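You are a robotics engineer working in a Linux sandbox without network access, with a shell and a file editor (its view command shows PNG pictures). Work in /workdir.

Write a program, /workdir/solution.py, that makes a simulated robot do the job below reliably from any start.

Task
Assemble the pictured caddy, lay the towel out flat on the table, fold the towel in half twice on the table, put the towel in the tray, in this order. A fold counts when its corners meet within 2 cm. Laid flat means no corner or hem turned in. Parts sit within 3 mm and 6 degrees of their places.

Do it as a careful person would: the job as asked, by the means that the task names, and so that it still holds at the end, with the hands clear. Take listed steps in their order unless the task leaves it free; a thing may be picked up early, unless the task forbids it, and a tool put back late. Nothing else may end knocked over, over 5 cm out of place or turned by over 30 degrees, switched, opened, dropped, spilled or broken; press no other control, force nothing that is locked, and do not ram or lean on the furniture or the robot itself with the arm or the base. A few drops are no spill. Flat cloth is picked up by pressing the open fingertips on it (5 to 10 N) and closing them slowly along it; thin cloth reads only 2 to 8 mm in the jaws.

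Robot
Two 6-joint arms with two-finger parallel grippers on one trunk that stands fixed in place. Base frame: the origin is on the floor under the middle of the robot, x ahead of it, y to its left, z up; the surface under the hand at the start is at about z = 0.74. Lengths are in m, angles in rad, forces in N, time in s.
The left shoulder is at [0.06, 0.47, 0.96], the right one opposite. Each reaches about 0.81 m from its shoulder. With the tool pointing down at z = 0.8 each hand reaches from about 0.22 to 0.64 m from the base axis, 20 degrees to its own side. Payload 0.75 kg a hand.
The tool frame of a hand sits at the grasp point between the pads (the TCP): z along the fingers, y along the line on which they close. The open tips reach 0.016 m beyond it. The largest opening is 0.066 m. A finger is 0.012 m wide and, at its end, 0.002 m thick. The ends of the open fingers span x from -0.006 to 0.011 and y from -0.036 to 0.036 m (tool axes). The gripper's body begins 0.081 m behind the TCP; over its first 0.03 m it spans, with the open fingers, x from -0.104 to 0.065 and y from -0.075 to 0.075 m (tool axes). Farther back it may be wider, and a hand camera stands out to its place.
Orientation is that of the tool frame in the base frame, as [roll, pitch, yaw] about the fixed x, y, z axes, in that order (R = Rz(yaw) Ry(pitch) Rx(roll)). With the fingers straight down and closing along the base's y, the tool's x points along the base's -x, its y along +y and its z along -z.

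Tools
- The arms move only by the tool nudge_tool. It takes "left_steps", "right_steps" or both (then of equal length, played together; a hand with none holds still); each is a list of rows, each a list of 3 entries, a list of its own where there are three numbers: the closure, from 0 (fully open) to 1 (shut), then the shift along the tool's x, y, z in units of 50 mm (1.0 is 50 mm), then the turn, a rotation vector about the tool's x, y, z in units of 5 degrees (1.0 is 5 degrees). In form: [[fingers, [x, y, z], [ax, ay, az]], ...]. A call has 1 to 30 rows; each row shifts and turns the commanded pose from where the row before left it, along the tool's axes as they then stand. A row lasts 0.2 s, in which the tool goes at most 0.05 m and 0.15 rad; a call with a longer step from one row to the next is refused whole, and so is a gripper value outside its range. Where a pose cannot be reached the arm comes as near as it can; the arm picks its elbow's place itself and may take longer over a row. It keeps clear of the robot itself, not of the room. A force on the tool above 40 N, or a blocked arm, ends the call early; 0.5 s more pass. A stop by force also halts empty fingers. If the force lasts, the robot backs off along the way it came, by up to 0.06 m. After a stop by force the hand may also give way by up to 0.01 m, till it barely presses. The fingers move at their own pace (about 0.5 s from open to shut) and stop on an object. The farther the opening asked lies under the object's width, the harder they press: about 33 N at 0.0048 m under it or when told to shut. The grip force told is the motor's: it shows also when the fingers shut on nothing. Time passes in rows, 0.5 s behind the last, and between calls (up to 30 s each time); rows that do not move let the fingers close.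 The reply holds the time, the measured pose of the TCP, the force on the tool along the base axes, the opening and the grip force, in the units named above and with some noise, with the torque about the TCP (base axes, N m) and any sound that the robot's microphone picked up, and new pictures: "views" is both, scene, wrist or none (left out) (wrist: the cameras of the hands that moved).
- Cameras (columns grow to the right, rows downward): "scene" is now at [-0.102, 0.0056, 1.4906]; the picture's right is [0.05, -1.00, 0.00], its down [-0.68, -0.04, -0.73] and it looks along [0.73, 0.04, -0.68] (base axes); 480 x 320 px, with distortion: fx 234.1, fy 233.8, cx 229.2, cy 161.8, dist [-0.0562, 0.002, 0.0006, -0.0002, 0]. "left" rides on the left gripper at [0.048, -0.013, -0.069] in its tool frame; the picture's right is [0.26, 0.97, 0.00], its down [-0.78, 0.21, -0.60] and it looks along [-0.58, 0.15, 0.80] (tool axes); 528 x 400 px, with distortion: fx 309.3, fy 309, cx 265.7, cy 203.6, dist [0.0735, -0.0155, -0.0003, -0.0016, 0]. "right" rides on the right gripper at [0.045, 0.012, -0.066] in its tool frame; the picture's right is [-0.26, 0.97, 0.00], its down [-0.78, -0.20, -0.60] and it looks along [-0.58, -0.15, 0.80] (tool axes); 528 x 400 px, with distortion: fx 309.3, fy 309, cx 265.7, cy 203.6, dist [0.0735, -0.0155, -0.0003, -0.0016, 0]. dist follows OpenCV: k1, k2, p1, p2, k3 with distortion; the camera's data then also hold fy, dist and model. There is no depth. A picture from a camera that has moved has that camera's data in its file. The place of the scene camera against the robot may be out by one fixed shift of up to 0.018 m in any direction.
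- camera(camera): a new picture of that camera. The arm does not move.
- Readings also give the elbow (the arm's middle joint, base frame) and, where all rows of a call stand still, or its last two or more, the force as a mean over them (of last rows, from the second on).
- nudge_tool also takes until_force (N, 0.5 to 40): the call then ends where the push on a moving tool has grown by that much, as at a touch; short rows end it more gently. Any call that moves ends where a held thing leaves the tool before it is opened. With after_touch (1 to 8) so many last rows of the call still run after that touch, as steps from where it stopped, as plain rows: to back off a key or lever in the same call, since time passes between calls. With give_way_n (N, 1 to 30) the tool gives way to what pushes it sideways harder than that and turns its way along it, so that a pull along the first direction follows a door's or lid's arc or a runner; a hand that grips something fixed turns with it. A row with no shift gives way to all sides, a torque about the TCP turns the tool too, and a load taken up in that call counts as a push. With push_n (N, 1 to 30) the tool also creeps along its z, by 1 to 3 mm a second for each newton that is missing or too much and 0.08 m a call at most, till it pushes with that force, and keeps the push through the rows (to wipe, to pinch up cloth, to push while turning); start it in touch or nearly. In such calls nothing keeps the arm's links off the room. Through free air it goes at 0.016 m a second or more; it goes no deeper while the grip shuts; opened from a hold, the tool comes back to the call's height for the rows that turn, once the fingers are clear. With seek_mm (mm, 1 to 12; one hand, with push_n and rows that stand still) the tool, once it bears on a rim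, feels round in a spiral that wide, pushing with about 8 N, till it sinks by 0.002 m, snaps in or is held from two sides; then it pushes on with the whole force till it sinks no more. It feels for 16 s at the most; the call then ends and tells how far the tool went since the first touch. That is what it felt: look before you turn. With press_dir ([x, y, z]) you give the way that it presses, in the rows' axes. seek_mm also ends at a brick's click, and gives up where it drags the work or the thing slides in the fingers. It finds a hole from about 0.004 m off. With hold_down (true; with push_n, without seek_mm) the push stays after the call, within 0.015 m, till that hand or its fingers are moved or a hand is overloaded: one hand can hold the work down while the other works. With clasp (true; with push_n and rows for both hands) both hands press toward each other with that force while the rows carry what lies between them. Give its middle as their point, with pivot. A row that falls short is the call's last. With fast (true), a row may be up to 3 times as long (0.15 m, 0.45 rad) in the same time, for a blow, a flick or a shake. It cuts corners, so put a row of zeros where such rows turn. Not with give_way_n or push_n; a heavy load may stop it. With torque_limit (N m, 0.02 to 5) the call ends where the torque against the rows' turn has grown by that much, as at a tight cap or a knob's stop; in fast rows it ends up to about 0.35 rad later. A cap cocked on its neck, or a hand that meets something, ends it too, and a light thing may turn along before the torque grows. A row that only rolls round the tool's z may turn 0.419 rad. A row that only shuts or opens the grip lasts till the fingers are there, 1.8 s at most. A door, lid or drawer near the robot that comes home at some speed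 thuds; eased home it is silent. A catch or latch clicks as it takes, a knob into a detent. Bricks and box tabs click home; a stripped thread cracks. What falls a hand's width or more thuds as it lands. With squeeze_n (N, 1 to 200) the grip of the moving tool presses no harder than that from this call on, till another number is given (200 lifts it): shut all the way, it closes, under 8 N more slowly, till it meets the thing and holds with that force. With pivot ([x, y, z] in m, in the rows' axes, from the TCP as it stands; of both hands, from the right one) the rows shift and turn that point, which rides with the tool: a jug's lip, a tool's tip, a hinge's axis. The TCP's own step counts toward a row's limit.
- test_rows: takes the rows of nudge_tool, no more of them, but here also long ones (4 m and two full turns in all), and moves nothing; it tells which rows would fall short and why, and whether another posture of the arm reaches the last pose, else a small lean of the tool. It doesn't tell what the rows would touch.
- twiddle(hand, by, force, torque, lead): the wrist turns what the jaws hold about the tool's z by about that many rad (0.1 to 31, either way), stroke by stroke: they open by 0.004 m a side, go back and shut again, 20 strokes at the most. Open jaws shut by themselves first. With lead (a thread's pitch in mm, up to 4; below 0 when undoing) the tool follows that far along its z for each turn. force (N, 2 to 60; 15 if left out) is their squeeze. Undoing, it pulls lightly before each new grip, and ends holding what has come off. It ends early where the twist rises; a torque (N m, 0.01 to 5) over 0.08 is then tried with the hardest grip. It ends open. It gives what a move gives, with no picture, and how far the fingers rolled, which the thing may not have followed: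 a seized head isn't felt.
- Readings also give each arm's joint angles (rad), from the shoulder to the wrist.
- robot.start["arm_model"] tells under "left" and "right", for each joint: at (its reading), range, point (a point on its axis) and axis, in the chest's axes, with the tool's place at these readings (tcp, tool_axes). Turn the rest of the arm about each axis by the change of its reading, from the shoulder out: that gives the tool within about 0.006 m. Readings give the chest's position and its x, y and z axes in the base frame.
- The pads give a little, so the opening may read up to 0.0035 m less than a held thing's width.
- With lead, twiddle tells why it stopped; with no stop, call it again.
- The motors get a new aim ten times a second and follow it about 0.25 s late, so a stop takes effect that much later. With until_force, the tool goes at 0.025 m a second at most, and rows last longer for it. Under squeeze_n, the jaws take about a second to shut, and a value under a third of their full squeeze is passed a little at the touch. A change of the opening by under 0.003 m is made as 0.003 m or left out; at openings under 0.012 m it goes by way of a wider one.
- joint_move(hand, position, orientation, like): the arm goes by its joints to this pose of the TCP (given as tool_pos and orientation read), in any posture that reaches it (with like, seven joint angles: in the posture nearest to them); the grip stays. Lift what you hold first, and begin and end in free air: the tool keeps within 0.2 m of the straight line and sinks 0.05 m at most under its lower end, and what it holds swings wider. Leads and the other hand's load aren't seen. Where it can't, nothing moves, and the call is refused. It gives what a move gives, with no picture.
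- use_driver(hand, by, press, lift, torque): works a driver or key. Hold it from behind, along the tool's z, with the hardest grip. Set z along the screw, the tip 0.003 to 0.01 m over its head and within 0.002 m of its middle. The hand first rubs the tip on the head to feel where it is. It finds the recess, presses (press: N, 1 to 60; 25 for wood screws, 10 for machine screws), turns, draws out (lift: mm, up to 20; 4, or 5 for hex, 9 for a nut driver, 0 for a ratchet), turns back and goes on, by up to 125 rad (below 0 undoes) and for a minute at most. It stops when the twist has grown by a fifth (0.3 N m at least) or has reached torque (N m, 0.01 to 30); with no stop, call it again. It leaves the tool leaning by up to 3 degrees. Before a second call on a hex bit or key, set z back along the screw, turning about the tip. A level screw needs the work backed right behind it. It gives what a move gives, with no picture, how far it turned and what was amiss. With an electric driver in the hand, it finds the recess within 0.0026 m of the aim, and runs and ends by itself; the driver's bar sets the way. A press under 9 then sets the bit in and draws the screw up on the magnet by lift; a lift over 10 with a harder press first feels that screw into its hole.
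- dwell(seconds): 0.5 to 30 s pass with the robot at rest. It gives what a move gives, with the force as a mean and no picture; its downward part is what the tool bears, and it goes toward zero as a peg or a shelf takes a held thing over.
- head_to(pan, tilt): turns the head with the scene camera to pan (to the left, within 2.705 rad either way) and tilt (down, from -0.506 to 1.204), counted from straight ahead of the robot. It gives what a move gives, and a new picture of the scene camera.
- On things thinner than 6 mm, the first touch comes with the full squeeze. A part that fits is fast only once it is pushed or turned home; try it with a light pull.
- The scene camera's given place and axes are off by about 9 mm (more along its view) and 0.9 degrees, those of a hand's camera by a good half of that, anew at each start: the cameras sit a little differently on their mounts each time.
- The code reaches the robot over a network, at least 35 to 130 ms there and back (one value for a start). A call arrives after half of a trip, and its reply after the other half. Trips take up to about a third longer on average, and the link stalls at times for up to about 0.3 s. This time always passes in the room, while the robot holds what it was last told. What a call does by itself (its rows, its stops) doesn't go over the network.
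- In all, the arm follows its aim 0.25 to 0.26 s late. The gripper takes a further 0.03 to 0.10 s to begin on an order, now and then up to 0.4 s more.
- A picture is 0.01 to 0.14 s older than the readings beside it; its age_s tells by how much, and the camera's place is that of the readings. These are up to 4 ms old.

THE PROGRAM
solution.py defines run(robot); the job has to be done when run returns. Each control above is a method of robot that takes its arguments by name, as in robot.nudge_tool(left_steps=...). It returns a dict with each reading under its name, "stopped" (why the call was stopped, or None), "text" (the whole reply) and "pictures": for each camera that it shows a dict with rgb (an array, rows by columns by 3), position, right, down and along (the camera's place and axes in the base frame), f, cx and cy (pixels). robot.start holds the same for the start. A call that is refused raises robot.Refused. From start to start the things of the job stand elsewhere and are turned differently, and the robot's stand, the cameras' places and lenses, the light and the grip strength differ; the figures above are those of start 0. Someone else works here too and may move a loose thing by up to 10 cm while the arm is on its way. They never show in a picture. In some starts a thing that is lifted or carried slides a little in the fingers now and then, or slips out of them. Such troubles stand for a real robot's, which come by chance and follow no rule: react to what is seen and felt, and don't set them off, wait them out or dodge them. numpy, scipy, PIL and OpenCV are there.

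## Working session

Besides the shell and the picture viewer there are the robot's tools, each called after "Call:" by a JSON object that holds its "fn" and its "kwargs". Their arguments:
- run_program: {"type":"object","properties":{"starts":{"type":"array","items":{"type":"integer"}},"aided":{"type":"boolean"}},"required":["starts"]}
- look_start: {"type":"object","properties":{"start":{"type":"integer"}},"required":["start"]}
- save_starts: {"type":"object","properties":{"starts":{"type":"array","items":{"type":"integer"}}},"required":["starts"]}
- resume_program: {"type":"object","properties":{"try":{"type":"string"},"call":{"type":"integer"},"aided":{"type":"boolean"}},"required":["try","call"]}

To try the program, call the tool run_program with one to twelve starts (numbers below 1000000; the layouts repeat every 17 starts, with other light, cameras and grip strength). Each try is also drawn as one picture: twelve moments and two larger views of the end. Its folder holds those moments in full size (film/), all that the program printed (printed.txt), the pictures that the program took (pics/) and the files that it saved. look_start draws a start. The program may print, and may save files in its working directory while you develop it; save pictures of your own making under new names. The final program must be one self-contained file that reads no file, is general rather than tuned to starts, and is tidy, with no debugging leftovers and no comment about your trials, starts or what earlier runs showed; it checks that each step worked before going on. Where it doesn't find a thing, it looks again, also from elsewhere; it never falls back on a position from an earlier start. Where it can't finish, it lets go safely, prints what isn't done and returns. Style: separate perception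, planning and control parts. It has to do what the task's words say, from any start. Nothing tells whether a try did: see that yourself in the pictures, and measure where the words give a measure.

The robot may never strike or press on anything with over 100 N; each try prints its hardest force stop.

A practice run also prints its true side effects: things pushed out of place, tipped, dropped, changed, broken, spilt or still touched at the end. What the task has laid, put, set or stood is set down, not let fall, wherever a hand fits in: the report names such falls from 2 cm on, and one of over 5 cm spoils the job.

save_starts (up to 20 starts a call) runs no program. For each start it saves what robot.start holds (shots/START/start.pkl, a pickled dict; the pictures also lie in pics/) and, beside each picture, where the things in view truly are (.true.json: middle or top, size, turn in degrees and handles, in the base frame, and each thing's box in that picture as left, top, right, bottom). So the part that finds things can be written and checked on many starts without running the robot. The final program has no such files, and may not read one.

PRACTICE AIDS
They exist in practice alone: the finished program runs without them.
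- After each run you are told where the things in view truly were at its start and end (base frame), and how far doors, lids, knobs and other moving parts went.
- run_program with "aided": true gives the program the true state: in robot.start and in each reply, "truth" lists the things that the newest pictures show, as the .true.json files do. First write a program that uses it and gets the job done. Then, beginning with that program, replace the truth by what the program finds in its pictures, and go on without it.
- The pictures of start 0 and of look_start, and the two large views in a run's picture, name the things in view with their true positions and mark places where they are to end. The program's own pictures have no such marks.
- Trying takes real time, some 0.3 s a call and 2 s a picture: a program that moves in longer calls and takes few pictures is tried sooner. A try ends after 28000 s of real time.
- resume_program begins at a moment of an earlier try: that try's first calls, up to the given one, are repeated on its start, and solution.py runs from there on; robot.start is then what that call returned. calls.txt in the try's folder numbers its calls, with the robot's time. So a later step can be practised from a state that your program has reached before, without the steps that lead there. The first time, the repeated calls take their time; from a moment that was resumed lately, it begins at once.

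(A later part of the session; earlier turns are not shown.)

```bash
cd /workdir; wc -l src/*
```

```text
    35 src/00_head.py
   170 src/10_geometry.py
   419 src/20_fit.py
   146 src/22_things.py
   146 src/23_parts.py
   294 src/24_cloth.py
   176 src/30_planning.py
    22 src/32_lane.py
   149 src/34_grasps.py
   253 src/40_control.py
   146 src/42_cloth.py
   100 src/50_task.py
   270 src/52_caddy.py
   640 src/54_towel.py
    36 src/60_run.py
  3002 total
```

```bash
cd /workdir; cat src/54_towel*
```

```text
# ======================================================================================
# The task: the towel
# ======================================================================================

ATTEMPT_TIME = 900.0  # about how long it takes to lay the towel flat, fold it and put it away
FLIPS = 3      # how often it is turned over for the sake of a corner's tip
CREEP = 1.09   # how much farther than the cloth the fingers go that slide it
HANG = 0.31    # how far the towel hangs down from a long hem
PACKET_YAW = 0.25  # how the folded towel is turned for both hands to draw it into the tray

# The yaws of the left and the right hand on a side, by the way that their cameras face. A hand is
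# slimmer on its camera's side: it can lean farther that way, and come nearer to the other hand.
OUTWARD, RIGHTWARD = (-np.pi / 2, np.pi / 2), (np.pi / 2, np.pi / 2)

# How a side is taken: the bites in the order in which they are tried, the way that the cameras face,
# how far from its ends the left and the right hand take it, and how far they lean away from each other.
Grip = collections.namedtuple("Grip", "bites facing insets leans")
HEM_GRIP = Grip((WIDE_BITE, WIDE_BITE, SMALL_BITE, PLEAT), OUTWARD, (0.03, 0.03), (0, 0))
SHEET_GRIP = Grip((SMALL_BITE, WIDE_BITE, WIDE_BITE), OUTWARD, (0.016, 0.016), (0, 0))
STRIP_GRIP = Grip(TWO_EDGES, RIGHTWARD, (0.015, 0.028), (0, 0.55))
PACKET_GRIP = Grip(TWO_FOLDS, RIGHTWARD, (0.03, 0.02), (0, 0.55))


class TowelHands:
    """The ways in which the two hands look at the towel, take it, carry it and let it go."""

    def __init__(self, place):
        self.place, self.rig = place, place.rig
        self.arms = self.left, self.right = place.rig.left, place.rig.right
        self.lane = Lane(place.near_edge, place.left_edge, place.tray)
        self.grip = HEM_GRIP

    @property
    def span(self):
        return length(self.left.tips - self.right.tips)

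    def outline(self):
        return Outline([self.rig.look()], self.lane.chart, self.place)

    def survey(self):
        """Takes the arms out of the way and looks at the towel and the tray."""
        self.place.rest(*self.arms)
        view = self.rig.look()
        self.place.follow_tray(view)
        self.lane = Lane(self.place.near_edge, self.place.left_edge, self.place.tray)
        return Outline([view], self.lane.chart, self.place)

    def close_up(self, view, place):
        return Outline([view], Chart(place - 0.12, place + 0.12, 0.001), self.place)

    def look_closely(self, poses):
        """Outlines that some hands see from just behind their poses."""
        motions = [arm.plan().swing(backed_off(arm.model, tool, 0.12), 0.25, opening=OPENING) for arm, tool in poses.items()]
        return [self.close_up(view, fingertips(tool)) for view, tool in zip(self.rig.play(*motions, look=True), poses.values())]

    def look_down(self, arm, place, height):
        """A hand's view of a place on the table."""
        joints = viewing(arm.model, arm.camera.pose(), point(place, TABLE), arm.joints, height)
        return self.rig.play(arm.plan().swing(joints, 0.25, opening=OPENING), look=True)[0]

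    def edge_pinch(self, arm, outline, lines, swerve, bite, **limits):
        """The pose for a bite at the cloth's edge, about along one of some lines: (cost, place on
        the cloth, heading into it)."""
        options = []
        for cost, inner, inward in lines:
            for more, way in swerves(inward, swerve):
                fingers = outline.border(inner, way) + np.outer([bite.outer, bite.outer + bite.opening], heading(way)[:2])
                if self.place.bare(fingers, 0.018).all():
                    options.append((cost + more, fingers.mean(0), way))
        return pinch_pose(arm.model, options, TABLE + 0.0007, bite.tilt, bite.sweep, **limits)

    def side_pinch(self, arm, outline, corners, bite, far=False):
        """The pose for a bite at this arm's end of the near or far side, between its left and its right corner."""
        index, yaw, grip = self.arms.index(arm), bearing(corners[0] - corners[1]) - np.pi / 2, self.grip
        inner = corners[index] + 0.017 * heading(yaw + np.pi * far)[:2] + grip.insets[index] * unit(corners[1 - index] - corners[index])
        return self.edge_pinch(arm, outline, [(0, inner, yaw + np.pi * far)], 0.6, bite,
                               like=yaw + grip.facing[index], least_lean=grip.leans[index] or -0.75)

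    def slide_corner(self, arm, corner):
        """Slides the near corner that an arm cannot take toward a place where it can."""
        ahead, across = self.lane.local(corner)
        widest, inward = (self.lane.width - 0.035, -0.035) if arm is self.left else (max(across - 0.03, 0.0), 0.035)
        shift = np.clip([np.clip(ahead, 0.045, 0.07) - ahead, np.clip(across, 0.0, widest) - across], -0.07, 0.07)
        path = [self.lane.at(*([ahead + 0.035, across + inward] + share * shift), 0.003) for share in np.linspace(0, 1, 5)]
        drag(self.rig, {self.left: path}, {self.left: pointing_down(-0.6)})

    def take_near_side(self, outline, grip):
        """Takes the near side of the towel, once both its corners lie where they can be taken."""
        self.grip = grip
        for _ in range(4):
            corners = Hem(outline, self.lane.yaw).corners
            awkward = [(arm, corner) for arm, corner in zip(self.arms, corners) if self.lane.local(corner)[0] < 0.014
                       or corner[0] < 0.272 or not feasible(self.side_pinch, arm, outline, corners, grip.bites[0])]
            if not awkward:
                return self.take_side(outline, corners)
            self.slide_corner(*awkward[0])
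            outline = self.survey()
        raise Failure("the towel's near side did not come within reach")

    def take_side(self, outline, corners, far=False):
        """Pinches up a side of the towel at both its corners. Returns where the corners lay, and
        how long a flap each hand has taken."""
        outlines, yaw = dict.fromkeys(self.arms, outline), bearing(corners[0] - corners[1]) - np.pi / 2
        corners, flaps, outward = corners.copy(), np.zeros(2), yaw if far else yaw + np.pi
        for bite in self.grip.bites:
            arms = [arm for arm in self.arms if not arm.holds]
            close_ups = self.look_closely({arm: self.side_pinch(arm, outlines[arm], corners, bite, far) for arm in arms})
            for index, close_up in zip(map(self.arms.index, arms), close_ups):
                flaps[index] = bite.flap
                if close_up.shows(corners[index]):
                    outlines[self.arms[index]] = close_up
                    corners[index] = close_up.corner(corners[index], outward, yaw + np.pi * (0.5 - index))
            pinch(self.rig, {arm: self.side_pinch(arm, outlines[arm], corners, bite, far) for arm in arms}, bite)
            missed = [arm for arm in arms if arm.width < bite.thinnest or bite.sweep and left_out(arm.look(), outward, self.place)]
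            if not missed:
                return corners, flaps
            smooth_out(self.rig, missed, heading(outward)) if any(arm.holds for arm in missed) else release(self.rig, missed)
        raise Failure("a side of the towel could not be pinched up")

    def along(self, stations, middle, span):
        """Places for both hands at stations (ahead, height) of the lane."""
        return [[self.lane.at(ahead, middle + side * span / 2, height) for side in (1, -1)] for ahead, height in stations]

    def landing(self, pair):
        """The rotations with which the hands set a side down on a pair of places, with level fingertips."""
        yaws, rotations = bearing(pair[0] - pair[1]) - np.pi / 2 + np.array(self.grip.facing), {}
        for arm, place, yaw, lean in zip(self.arms, pair, yaws, self.grip.leans):
            ways = [(cost, place, way) for cost, way in swerves(yaw + np.pi / 2, 0.7)]
            rotations[arm] = pinch_pose(arm.model, ways, place[2], like=yaw, least_lean=lean or -0.75)[:3, :3]
        return rotations

    def carry_both(self, pairs, speed=0.15, given=None, **options):
        """Carries a side of the towel through pairs of places for the left and the right hand. The
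        hands' rotations at some of them may be given, by their index."""
        routes, rotations = dict(zip(self.arms, zip(*pairs))), {}
        for arm, facing, lean in zip(self.arms, self.grip.facing, self.grip.leans):
            yaws = [bearing(a - b) - np.pi / 2 + facing for a, b in pairs]
            rotations[arm] = [pointing_down(yaw, lean, yaw) for yaw in yaws]
            for index, both in (given or {}).items():
                rotations[arm][index] = both[arm]
        return carry(self.rig, routes, speed, rotations, **options)

    def set_down(self, pairs, speed, outward):
        """Carries a side of the towel down to the last pair of places and leaves it there."""
        self.carry_both(pairs, speed, {-1: self.landing(pairs[-1])})
        smooth_out(self.rig, self.arms, outward)

    def leaning(self, pair):
        """The rotations with which the hands reach a pair of places."""
        yaw = bearing(pair[0] - pair[1]) - np.pi / 2
        return {arm: arm.model.tool(arm.plan().reach(place, pointing_down(yaw + facing)))[:3, :3]
                for arm, place, facing in zip(self.arms, pair, self.grip.facing)}

    def farthest(self, across, height):
        """How far ahead in the lane the right hand gets."""
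        rotation = pointing_down(self.lane.yaw + np.pi / 2)
        return next((ahead for ahead in np.arange(0.34, 0.1, -0.005)
                     if at_ease(self.right.model, self.lane.at(ahead, across, height), rotation)), 0.1)

    def lay_down(self, arm):
        """Trails what hangs from one hand onto the lane, so that its tail lies near the robot."""
        stations = ((0.07, 0.2, 0.47), (0.36, 0.26, 0.03)) if arm is self.left else ((0.06, 0.03, 0.55), (0.08, 0.09, 0.05))
        carry(self.rig, {arm: [point(arm.tips, TABLE + stations[0][2])] + [self.lane.at(*station) for station in stations]})
        release(self.rig, [arm], OPENING)

    def withdraw(self, arms):
        """Opens some hands where they are and takes them away."""
        for arm in arms:
            with contextlib.suppress(Failure):
                release(self.rig, [arm], OPENING)
        with contextlib.suppress(Failure):
            self.place.rest(*arms)

    def let_go(self):
        """Lowers whatever the hands hold onto the free table and takes them away."""
        aloft = [arm for arm in self.arms if arm.holds and arm.tips[2] > TABLE + 0.05]
        self.withdraw([arm for arm in self.arms if arm not in aloft and (arm.opening < OPENING or arm.tips[2] < TABLE + 0.1)])
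        with contextlib.suppress(Failure):
            if len(aloft) == 2:
                self.carry_both(self.along([(0.08, 0.36), (0.2, 0.04)], min(self.span / 2 + 0.02, 0.22), min(self.span, 0.4)))
            elif aloft:
                self.lay_down(aloft[0])
        self.withdraw([arm for arm in aloft if arm.opening < OPENING])


class Spreading(TowelHands):
    """Takes the towel from a heap to lying flat, with a long hem near the robot."""

    def __init__(self, place):
        super().__init__(place)
        self.gentle = True  # whether tips are taken by a flank, which spares them a crease but is less sure

    def tip_pinch(self, arm, tip, outline, bite=SMALL_BITE):
        """The pose for a bite at a tip. Of its flanks, the one that leads to what the other hand holds is the better."""
        if not self.gentle:
            return self.edge_pinch(arm, outline, [(0, tip.inside(0.024), tip.inward)], 1.5, bite)
        other, lines = self.arms[1 - self.arms.index(arm)], []
        for flank in tip.flanks:
            inward = bearing(flank) + np.pi / 2 * np.sign(wrap(tip.inward - bearing(flank)))
            cost = -other.holds * flank @ unit(other.tips[:2] - tip.place)
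            lines.append((cost, tip.place + 0.04 * flank + 0.017 * heading(inward)[:2], inward))
        return self.edge_pinch(arm, outline, lines, 0.6, bite)

    def take_tip(self, arm, tip, outline):
        """Pinches up a tip of the towel."""
        for bite in (WIDE_BITE if self.gentle else SMALL_BITE, WIDE_BITE, WIDE_BITE, PLEAT):
            outline, = self.look_closely({arm: self.tip_pinch(arm, tip, outline)})
            tip = outline.tip_toward(tip.inward + np.pi, tip.place, 0.05)
            pinch(self.rig, {arm: self.tip_pinch(arm, tip, outline, bite)}, bite)
            if arm.holds:
                return
        raise Failure("a tip of the towel could not be pinched up")

    def fetch(self, outline):
        """Pinches the towel up wherever a hand gets at it, and lays it down in the lane."""
        places = outline.chart.xy[shrunk(outline.mask, 9)][::20]
        places = places[self.place.bare(places, 0.04) | self.place.in_tray(places, 0.04)]
        for arm in self.arms:
            for place in sorted(places, key=lambda place: length(place - arm.model.shoulder[:2, 3]))[:12]:
                ways = [(0, place, way) for way in (0, np.pi / 2)]
                if feasible(pinch_pose, arm.model, ways, level := TABLE + 0.001 + 0.004 * self.place.in_tray(place)):
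                    tool = pinch_pose(arm.model, ways, level)
                    self.rig.play(arm.plan().goto(shifted(tool, 0.04 * UP)))
                    pinch(self.rig, {arm: tool}, PLEAT)
                    return self.lay_down(arm)
        raise Failure("the towel is out of reach")

    def free_corner(self, outline):
        """The tip that looks most like a corner of the towel, and the outline that shows it. If
        the towel is spread out, its near corners are the ones to trust."""
        middle, views = point(outline.contour.mean(0), TABLE), [self.rig.look()]
        with contextlib.suppress(Failure):
            views += self.place.survey(self.left, [middle], middle + [-0.1, -0.05, 0.36], middle + [0.03, 0.08, 0.42], 2)
        outline, spread = Outline(views, self.lane.chart, self.place), outline.area > 0.55 * TOWEL_LENGTH * TOWEL_WIDTH
        tips = sorted(outline.tips(0.04, 2.6), key=lambda tip: abs(tip.angle - np.pi / 2) + 150 * tip.roughness
                      - 15 * length(tip.place - middle[:2]) + 6 * spread * tip.place[0])
        for tip in tips:
            if feasible(self.tip_pinch, self.left, tip, outline):
                return tip, outline
        raise Failure("the towel shows no tip to take it by")

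    def trail(self, start, run):
        """Hangs the towel from the left hand and trails it over the table from a place. Returns its
        tail and the outline that shows it."""
        arm, way = self.left, heading(0.25)
        rotation = pointing_down(bearing(way) - np.pi / 2)
        carry(self.rig, {arm: [arm.tips + 0.12 * UP]}, 0.2, {arm: [arm.tool[:3, :3]]})
        self.rig.play(arm.plan().swing(arm.plan().reach(self.lane.at(0.1, 0.2, 0.58), rotation), 0.25).wait(2))
        carry(self.rig, {arm: [start + 0.58 * UP]}, 0.12, {arm: [rotation]})
< truncated lines 250-380 >
...self.survey().distance_from(np.array(corners)) < 0.022, all(flat)

    def next_move(self, outline, moves, anew):
        """What to do with a towel that is not flat. A fling smooths all but the hem that is held, so a
        faulty near hem is first turned away from the robot. That also turns the towel over, and so
        brings up a corner's tip that lies under it."""
        hem, turns = Hem(outline, self.lane.yaw), moves.count("turn")
        spread = outline.area > (0.33 if hem.neat else 0.45) * TOWEL_LENGTH * TOWEL_WIDTH and 0.36 < hem.length < 0.51
        if anew or not spread or len(moves) >= 7 or not hem.fair and turns >= (2 if hem.length < 0.42 else 3):
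            return "open"
        if moves[-1:] in (["open"], ["turn"]):
            return "fling" if hem.neat or hem.fair and turns else "turn"
        return "fling" if hem.neat and moves[-1:] != ["iron"] and moves[-2:] != ["fling"] * 2 else "turn"

    def make_move(self, move, outline):
        if move == "open":
            self.take_diagonal(*self.free_corner(outline))
            self.take_long_hem()
            self.gentle = False
            return self.turn_hem_in(self.hang(False))
        taut = Hem(outline, self.lane.yaw).neat
        self.take_near_side(outline, HEM_GRIP)
        (self.fling_flat if move == "fling" else self.turn_hem_in)(self.hang(taut))

    def lay_flat(self, anew):
        """Works on the towel till it lies flat; returns its outline."""
        moves, mishaps, flips = [], 0, 0
        while self.place.time_left > 0.4 * ATTEMPT_TIME:
            try:
                outline = self.survey()
                if outline.area > 0.96 * TOWEL_LENGTH * TOWEL_WIDTH and Sheet(outline).measures(TOWEL_LENGTH, TOWEL_WIDTH, 0.038):
                    hems, corners = self.iron_corners(Sheet(outline))
                    outline, flips = self.survey(), flips + 1
                    if hems and (corners or flips > FLIPS) or self.place.time_left < ATTEMPT_TIME:
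                        return outline
                    anew, moves = flips % 8 == 0, moves[-2:] if corners else ["iron"]
                if mishaps % 4 == 3 or self.place.in_tray(outline.contour).mean() > 0.3:
                    self.fetch(outline)
                else:
                    move = self.next_move(outline, moves, anew or mishaps > 1)
                    anew, moves = False, (moves if move != "open" else []) + [move]
                    self.make_move(move, outline)
                mishaps = 0
            except TROUBLES as trouble:
                report(trouble)
                self.let_go()
                self.gentle, mishaps = False, mishaps + 1
        raise Failure("the towel could not be laid flat")


class Folding(TowelHands):
    """Folds the flat towel twice and puts it in the tray."""

    def fold(self, outline, half, grip, level):
        """Lays the near side on the far one. Lifting the near side first draws the far one to where
        the right hand reaches it."""
        corners, flaps = self.take_near_side(outline, grip)
        tips, width = np.array([arm.tips[:2] for arm in self.arms]), length(corners[0] - corners[1])
        insets = (tips - corners) @ unit(corners[0] - corners[1])
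        middle, span = self.lane.local(tips.mean(0))[1], self.span - 0.002
        far = min(0.035 + half, self.farthest(middle - span / 2 + 0.01, 0.007))
        hands, lift = far - half - 0.02, 1.45 * half - max(flaps.mean(), 0.018)
        ends, ahead = np.array(self.along([(far, 0)], middle - insets.mean(), width)[0])[:, :2], heading(self.lane.yaw)[:2]
        self.carry_both(self.along([(hands, 0.4 * lift)], middle, span))
        for _ in range(4):
            self.carry_both(self.along([(hands, lift), (hands, half - 0.04), (far - 0.12, 0.075)], middle, span))
            views, lack = self.carry_both(self.along([(far - 0.085, 0.04)], middle, span), 0.12, look=True), 0.01
            with contextlib.suppress(Failure):
                ends = self.far_ends(views, ends)
                lack = next((lack for lack in np.arange(0, 0.05, 0.005) if feasible(self.fold_end, ends - lack * ahead, insets, flaps, level)), 0.05)
            if lack == 0:
                pairs = self.fold_end(ends, insets, flaps, level)
                return self.set_down(pairs, 0.1, unit(np.cross(pairs[-1][0] - pairs[-1][1], UP)))
            ends, lift = ends - lack * ahead, lift + lack + 0.02
            far = self.lane.local(ends.mean(0))[0]
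        raise Failure("the towel's far side did not come within reach")

    def far_ends(self, views, guesses):
        """The ends of the towel's far side, from what the hands see ahead of them."""
        outlines = []
        for view, arm in zip(views, self.arms):
            with contextlib.suppress(Failure):
                outlines.append(Outline([view], Chart(arm.tips + [0.025, -0.16, 0], arm.tips + [0.17, 0.16, 0], 0.001), self.place))
        return far_corners(outlines, guesses, self.lane.yaw)

    def fold_end(self, ends, insets, flaps, level):
        """The last pairs of places of a fold. Fails if they, or the wipe after it, are out of reach."""
        across = unit(ends[0] - ends[1])
        ahead = np.array([across[1], -across[0]])
        goals = ends + np.outer(insets, across) - np.outer(flaps, ahead)
        pairs = [[point(goal - back * ahead, level + height) for goal in goals] for back, height in ((0.025, 0.025), (0.0, 0.005))]
        for way in (0.6 * WIPE, 0.0):
            self.landing(np.add(pairs[-1], point(way * ahead, 0)))
        return pairs

    def fold_sheet(self, sheet):
        self.fold(sheet.outline, TOWEL_WIDTH / 2, SHEET_GRIP, TABLE + 0.002)

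    def fold_strip(self, sheet):
        self.fold(sheet.outline, TOWEL_LENGTH / 2, STRIP_GRIP, TABLE + 0.005)

    def turn_round(self, spots, goal, angle, rotations, parting=0.0):
        """Turns the towel on the table by an angle, with the hands pressed on two spots of it. The
        right hand goes straight to its goal; the left one keeps the cloth taut by parting from it."""
        start, shares = point(spots[1], TABLE), np.linspace(0, 1, 6 + round(12 * abs(angle)))
        rights = [start + share * (goal - start) + 0.004 * UP for share in shares]
        levers = [(1 + share * parting) * rot_z(share * angle) @ point(spots[0] - spots[1], 0) for share in shares]
        drag(self.rig, {self.left: np.add(rights, levers), self.right: rights}, dict(zip(self.arms, rotations)))

    def turn_strip(self, sheet):
        """Turns the once folded towel lengthwise. It ends as far ahead as the left hand can take
        its far end, and as far left as the right hand can fold it."""
        border = next((across for across in np.arange(0.16, 0.0, -0.01) if self.farthest(across + 0.04, 0.007) > 0.255), 0.0)
        rotation = pointing_down(-0.6)
        for _ in range(3):
            spots = sheet.corners.mean(0) + np.array([[0.155, 0.025], [-0.19, -0.035]]) @ rot_z(-sheet.axis)[:2, :2]
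            angle = CREEP * (self.lane.yaw - sheet.axis)
            for ahead in np.arange(0.09, 0.04, -0.005):
                goal = self.lane.at(ahead, border + 0.047)
                if at_ease(self.left.model, goal + rot_z(angle) @ point(spots[0] - spots[1], 0), rotation, 0.59):
                    break
            self.turn_round(spots, goal, angle, (rotation, pointing_down(1.3)))
            sheet = Sheet(self.survey())
            near = np.array([self.lane.local(corner) for corner in sheet.corners[:2]])
            if sheet.outline.area < 0.42 * TOWEL_LENGTH * TOWEL_WIDTH:
                raise Failure("the folded towel has crumpled")
            if abs(sheet.axis - self.lane.yaw) < 0.11 and near[:, 0].min() > 0.016 and abs(near[1, 1] - border) < 0.03:
                break
        return sheet

    def packet_place(self):
        """The farthest place to the left at which the right hand can take the twice folded towel by its right side."""
        yaw = self.lane.yaw + PACKET_YAW
        for across in np.arange(0.4, 0.1, -0.01):
            middle = self.lane.at(max(0.145, 0.41 - self.lane.frame[0, 3]), across)
            ways = [(cost, middle + rot_z(yaw) @ [-0.085, -0.055, 0], way) for cost, way in swerves(yaw + np.pi / 2, 0.3)]
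            if feasible(pinch_pose, self.right.model, ways, TABLE, TWO_FOLDS[0].tilt, TWO_FOLDS[0].sweep, yaw):
                break
        return middle

    def turn_packet(self, sheet):
        """Turns the twice folded towel till the side that the first fold has closed lies toward the tray."""
        yaw, goal = sheet.axis + np.pi, self.packet_place()
        for _ in range(4):
            middle, angle = sheet.corners.mean(0), self.lane.yaw + PACKET_YAW - yaw
            if abs(angle) < 0.15 and length(goal[:2] - middle) < 0.02:
                break
            way, strokes = 0.65 - 0.6 * angle, 2 if angle < -1.9 else 1
            lever, angle = heading(way) * 0.055 / max(abs(np.sin(way - sheet.axis)), 0.625), angle / strokes
            end = goal if strokes == 1 else self.lane.at(0.15, max(self.lane.local(middle)[1], 0.115))
            self.turn_round([middle + lever[:2], middle - lever[:2]], end - rot_z(CREEP * angle) @ lever, CREEP * angle,
                            (pointing_down(1.3, -0.25, 1.3), pointing_down(1.3, 0.55, 1.3)), 0.06)
            sheet = Sheet(self.survey())
            yaw += angle + wrap(sheet.axis - yaw - angle, np.pi)
        return sheet

    def move_tray(self, goal, tolerance):
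        """Slides the tray to a pose. The right hand grips its right wall in line with its middle."""
        for _ in range(2):
            tray, yaw = self.place.tray, bearing(goal[:3, 0])
            shift = own_places(tray, goal[:3, 3])
            if length(shift) < tolerance and abs(tray.yaw - yaw) < 10 * tolerance:
                return
            wall = [np.clip(-0.12 * np.tan(np.pi / 2 - bearing(shift)), -0.06, 0.06), 0.0015 - TRAY_SIZE[1] / 2, 0.016]
            start, rotation = apply(tray.pose(), wall), pointing_down(tray.yaw)
            above = self.right.plan().reach(start + 0.16 * UP, rotation)
            self.rig.play(self.right.plan().swing(above, 0.25, opening=0.028).carry(start + 0.03 * UP, 4, rotation).carry(start, 3, rotation))
            self.rig.grip([self.right], 0.0, 2)
            with contextlib.suppress(Failure):
                if self.right.holds:
                    carry(self.rig, {self.right: [apply(goal, wall)]}, 0.08, {self.right: [pointing_down(yaw)]})
                    self.place.tray = Body(TRAY, goal)
            self.rig.grip([self.right], 0.02, 1)
            shift_hands(self.rig, [self.right], 0.16 * UP)
            self.survey()

    def beside(self, sheet):
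        """The pose for the tray just right of the folded towel."""
        middle, rotation = sheet.corners.mean(0), rot_z(sheet.axis)
        distance = ((middle - sheet.outline.contour) @ rotation[:2, 1]).max() + 0.03 + TRAY_SIZE[1] / 2
        return pose(rotation, point(middle, TABLE) - [0, distance / np.cos(sheet.axis), 0])

    def put_in_tray(self, sheet):
        """Takes the folded towel by its closed side and draws it over the tray's left wall."""
        self.grip = PACKET_GRIP
        self.take_side(sheet.outline, sheet.corners[[2, 1]], far=True)
        tray = self.place.tray.pose()
        start = apply(inverse(tray), (self.left.tips + self.right.tips) / 2)
        offsets = np.outer([1, -1], [self.span / 2 - 0.001, 0, 0])

        def pair(across, height):
            return apply(tray, offsets + [np.interp(across, [0.03, start[1]], [-0.005, start[0]]), across, height])

        last = next((across for across in np.arange(-0.05, 0.0, 0.005)
                     if at_ease(self.left.model, pair(across, 0.016)[0], pointing_down(PACKET_YAW), 0.597)), 0.0)
        stations = (start[1] - 0.005, 0.03), (0.125, 0.05), (0.08, 0.05), (0.02, 0.03), (last, 0.016)
        self.carry_both([pair(*station) for station in stations], 0.06)
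        release(self.rig, self.arms, 0.016)

    def advance(self, sheet, step, across, ahead):
        """Makes a step till the towel lies with a new size, as long as it keeps its old one otherwise.
        What hangs over the table's edge doesn't show."""
        for _ in range(3):
            try:
                step(sheet)
            except TROUBLES as trouble:
                report(trouble)
                self.let_go()
            before, sheet = sheet, Sheet(self.survey())
            overhangs = min(self.lane.local(corner)[0] for corner in sheet.corners) < 0.01
            if any(sheet.measures(across, ahead - hidden) for hidden in (0.0, 0.03 * overhangs)):
                return sheet
            if not sheet.measures(*before.sides[:2], 0.04):
                break
        raise Failure("the towel does not lie as it should")

    def fold_twice(self, outline):
        """Returns the sheet of the folded towel."""
        long, short = TOWEL_LENGTH, TOWEL_WIDTH / 2
        sheet = self.turn_strip(self.advance(Sheet(outline), self.fold_sheet, long, short))
        return self.advance(sheet, self.fold_strip, short, long / 2)

    def lies_neatly(self, arm, outline):
        """Whether the layers of the twice folded towel lie on each other: if not, it is the larger for it."""
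        middle = outline.contour.mean(0)
        excess = checked_extent(self.look_down(arm, middle, 0.42), middle) - [TOWEL_WIDTH / 2, TOWEL_LENGTH / 2]
        self.place.rest(arm)
        return (excess < 0.022).all()

    def return_tray(self, home):
        for _ in range(3):
            try:
                self.survey()
                return self.move_tray(home, 0.025)
            except TROUBLES as trouble:
                report(trouble)
                self.withdraw(self.arms)

    def stow(self, sheet):
        """Puts the folded towel in the tray, which is slid nearer for that, and back again. While there
        is time to start over, only a neatly folded towel will do."""
        sheet = self.turn_packet(sheet)
        if not self.lies_neatly(self.left, sheet.outline) and self.place.time_left > ATTEMPT_TIME:
            raise Failure("the corners of the folded towel do not meet")
        home = self.place.tray.pose()
        for _ in range(2):
            try:
                self.move_tray(self.beside(sheet), 0.012)
                self.put_in_tray(Sheet(self.survey()))
                break
            except TROUBLES as trouble:
                report(trouble)
                self.withdraw(self.arms)
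            if not (sheet := Sheet(self.survey())).measures(TOWEL_WIDTH / 2, TOWEL_LENGTH / 2) or self.place.in_tray(sheet.corners).any():
                break
        self.return_tray(home)
        outline = self.survey()
        if not self.place.in_tray(outline.contour, -0.005).all():
            raise Failure("the towel does not lie in the tray")
        if not self.lies_neatly(self.right, outline):
            raise Failure("the corners of the towel in the tray do not meet")
```

```bash
cd /workdir; sed -n 248,382p src/54_towel.py
```

```text
        self.rig.play(arm.plan().swing(arm.plan().reach(self.lane.at(0.1, 0.2, 0.58), rotation), 0.25).wait(2))
        carry(self.rig, {arm: [start + 0.58 * UP]}, 0.12, {arm: [rotation]})
        stations = np.array([(0.04, 0.54), (0.19, 0.42), (run, 0.35)]) - [0, 0.025 * self.gentle]
        carry(self.rig, {arm: [start + ahead * way + height * UP for ahead, height in stations]})
        outline = self.outline()
        return outline.tip_toward(bearing(-way)), outline

    def take_tail(self):
        """Takes the tail of the towel with the right hand, unless it hangs too short for the left
        hand to hold a corner. Tells whether it did."""
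        across, run = 0.05, 0.34
        for _ in range(4):
            tail, outline = self.trail(self.lane.at(0.01, across), run)
            if length(tail.place - self.left.tips[:2]) < run - 0.12:
                return False
            with contextlib.suppress(Failure):
                self.take_tip(self.right, tail, outline)
                return True
            if self.right.tips[2] < TABLE + 0.2:
                self.withdraw([self.right])
            miss = np.clip([0.07, 0.06] - self.lane.local(tail.place), -0.04, 0.06)
            run, across = run + miss[0], across + miss[1]
        raise Failure("the towel's tail did not come within reach")

    def take_diagonal(self, tip, outline):
        """Takes one corner with the left hand and the opposite one with the right. The lowest
        point of a hanging towel is always a corner."""
        for _ in range(3):
            self.take_tip(self.left, tip, outline)
            if self.take_tail():
                return
            self.lay_down(self.left)
            self.gentle, outline = False, self.survey()
            tip = outline.tip_toward(self.lane.yaw + np.pi)
        raise Failure("no corner of the towel was caught")

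    def lay_diagonal(self, middle):
        """Lays the towel down doubled along its diagonal, so that its other two corners lie out as
        peaks. Returns the outline."""
        span, height = 0.47, 0.09
        far = min(0.28, self.farthest(middle - span / 2, height) - 0.03)
        self.carry_both(self.along([(0.12, 0.3), (0.0, 0.31), (0.1, 0.25), (far - 0.07, 0.17), (far, height)], middle, span))
        outline = self.outline()
        lack = 0.035 - self.lane.local(outline.tip_toward(self.lane.yaw + np.pi).place)[0]
        if lack > 0.01:
            self.carry_both(self.along([(far, height + 1.3 * lack), (far, height)], middle, span))
            outline = self.outline()
        return outline

    def upper_peak(self, outline):
        """Of the peaks of the doubled towel, the one that no cloth lies on."""
        hands = self.lane.local((self.left.tips + self.right.tips) / 2)
        sharp = outline.tips(0.07, 2.2)
        blunt = [tip for tip in outline.tips(0.14, 2.3) if all(length(tip.place - other.place) > 0.07 for other in sharp)]
        peaks = [tip for tip in sharp + blunt if np.cos(tip.inward - self.lane.yaw) > 0.4
                 and self.lane.local(tip.place)[0] < hands[0] - 0.07 and abs(self.lane.local(tip.place)[1] - hands[1]) < 0.21]
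        peaks = sorted(sorted(peaks, key=lambda tip: tip.place[0])[:2], key=lambda tip: -tip.place[1])
        if not peaks:
            raise Failure("the towel did not open along its diagonal")
        return peaks[0 if len(peaks) == 1 or uppermost_peak(outline, *peaks) else 1]

    def take_long_hem(self):
        """From the diagonal to a long hem: the hand that is nearer to the upper peak lets go and takes that."""
        self.carry_both([[self.lane.at(0.2, 0.33, 0.4), self.lane.at(0.06, -0.01, 0.26)]], 0.2)
        middle = np.clip(0.25 - self.lane.frame[1, 3], 0.15, 0.2)
        for shift in (0.0, 0.04):
            outline = self.lay_diagonal(middle - shift)
            hem = Hem(outline, self.lane.yaw)
            if hem.length > 0.42 and self.lane.local(hem.corners.mean(0))[0] < 0.13:
                return
            peak = self.upper_peak(outline)
            arm = min(self.arms, key=lambda arm: length(arm.tips[:2] - peak.place))
            if feasible(self.tip_pinch, arm, peak, outline):
                ahead, across = self.lane.local(arm.tips)
                carry(self.rig, {arm: [self.lane.at(ahead - 0.04, np.clip(across, 0.0, 0.41), 0.03)]})
                release(self.rig, [arm])
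                return self.take_tip(arm, peak, outline)
        raise Failure("the towel's upper peak did not come within reach")

    def hang(self, taut):
        """Lifts the towel by the hem that is held. Unless that was taut when it was taken, the hands
        part till it is. Returns the span at which to carry it."""
        span = self.span - 0.003 if taut else min(self.span, 0.38)
        above = self.along([(0.12, HANG + 0.04)], TOWEL_LENGTH / 2, span)[0]
        lifted = [point(arm.tips + 0.3 * (place - arm.tips), TABLE + 0.16) for arm, place in zip(self.arms, above)]
        self.carry_both([lifted, above], 0.2)
        widest = self.lane.at(0.12, TOWEL_LENGTH / 2 - span / 2 + TOWEL_LENGTH - 0.03, HANG + 0.04)
        for _ in range(0 if taut else 3):
            with contextlib.suppress(Stopped):
                carry(self.rig, {self.left: [widest]}, 0.025, {self.left: [self.left.tool[:3, :3]]}, until_force=12)
            if self.left.read("ft_force")[1] < -5 or length(self.left.tips - widest) < 0.01:
                break
        return max(span, self.span - 0.006)

    def turn_hem_in(self, span):
        """Lays the hanging towel down so that its free hem lies near the robot, and is drawn straight on the way."""
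        middle = TOWEL_LENGTH / 2
        far = min(0.26, self.farthest(middle - span / 2, 0.05))
        self.carry_both(self.along([(0.02, HANG + 0.06)], middle, span), 0.2)
        self.carry_both(self.along([(0.025, HANG), (0.13, 0.26), (far, 0.19 + 0.26 - far), (far, 0.05)], middle, span))
        release(self.rig, self.arms)

    def fling_flat(self, span):
        """Swings the hanging towel out, lands its free hem far away and draws it flat toward the robot."""
        middle, height = TOWEL_LENGTH / 2, HANG + 0.03
        end = min(0.325, *(self.farthest(middle - span / 2, height + rise) for rise in (0.03, -0.17)))
        stroke = self.along([(end - 0.23, height), (end - 0.13, height)] + [(end, height + rise) for rise in (0, 0.03, -0.05, -0.17)], middle, span)
        leaning = {0: self.leaning(stroke[1])}
        self.carry_both(stroke[:1], 0.12, leaning)
        self.carry_both(stroke, given=leaning, rows=(4, 1, 1, 1, 1, 1), fast=True)
        near = np.clip(0.315 - self.lane.frame[0, 3], 0.05, 0.07)
        self.set_down(self.along([(near + 0.025, 0.035), (near, 0.005)], middle, span), 0.17, -heading(self.lane.yaw))

    def iron_corner(self, place, inward):
        """Turns the tip of a corner back out if it is turned in. Returns where the corner is, and whether it then lies flat."""
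        way, rotations = heading(inward)[:2], {arm: pointing_down(bearing(place - arm.model.shoulder[:2, 3])) for arm in self.arms}
        for stroked in (False, True):
            place, missing = self.close_up(self.look_down(self.left, place + 0.025 * way, 0.19), place).dog_ear(place, inward)
            ends = (point(place + depth * way, CLOTH) for depth in (0.007, 0.014, 0.021))
            arm, end = next(((arm, end) for end in ends for arm in self.arms if at_ease(arm.model, end, rotations[arm], 0.597)), (None, None))
            if stroked or missing < 0.008 or arm is None:
                return place, missing < 0.008 + 0.003 * stroked
            if arm is self.right:
                self.place.rest(self.left)
            iron(self.rig, arm, point(place + np.clip(0.02 + 2 * missing, 0.045, 0.07) * way, CLOTH), end, rotations[arm])
            self.place.rest(self.right, opening=OPENING)

    def iron_corners(self, sheet):
        """Looks at each corner from close by. Tells whether no hem is turned in, and whether all corners could be made to lie flat."""
        inwards = unit(np.roll(sheet.corners, 1, 0) - sheet.corners) + unit(np.roll(sheet.corners, -1, 0) - sheet.corners)
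        corners, flat = zip(*[self.iron_corner(corner, bearing(inward)) for corner, inward in zip(sheet.corners, inwards)])
        lacks = [TOWEL_LENGTH, TOWEL_WIDTH] * 2 - side_lengths(np.array(corners))
        return lacks.max() < 0.013 and self.survey().distance_from(np.array(corners)) < 0.022, all(flat)

    def next_move(self, outline, moves, anew):
```

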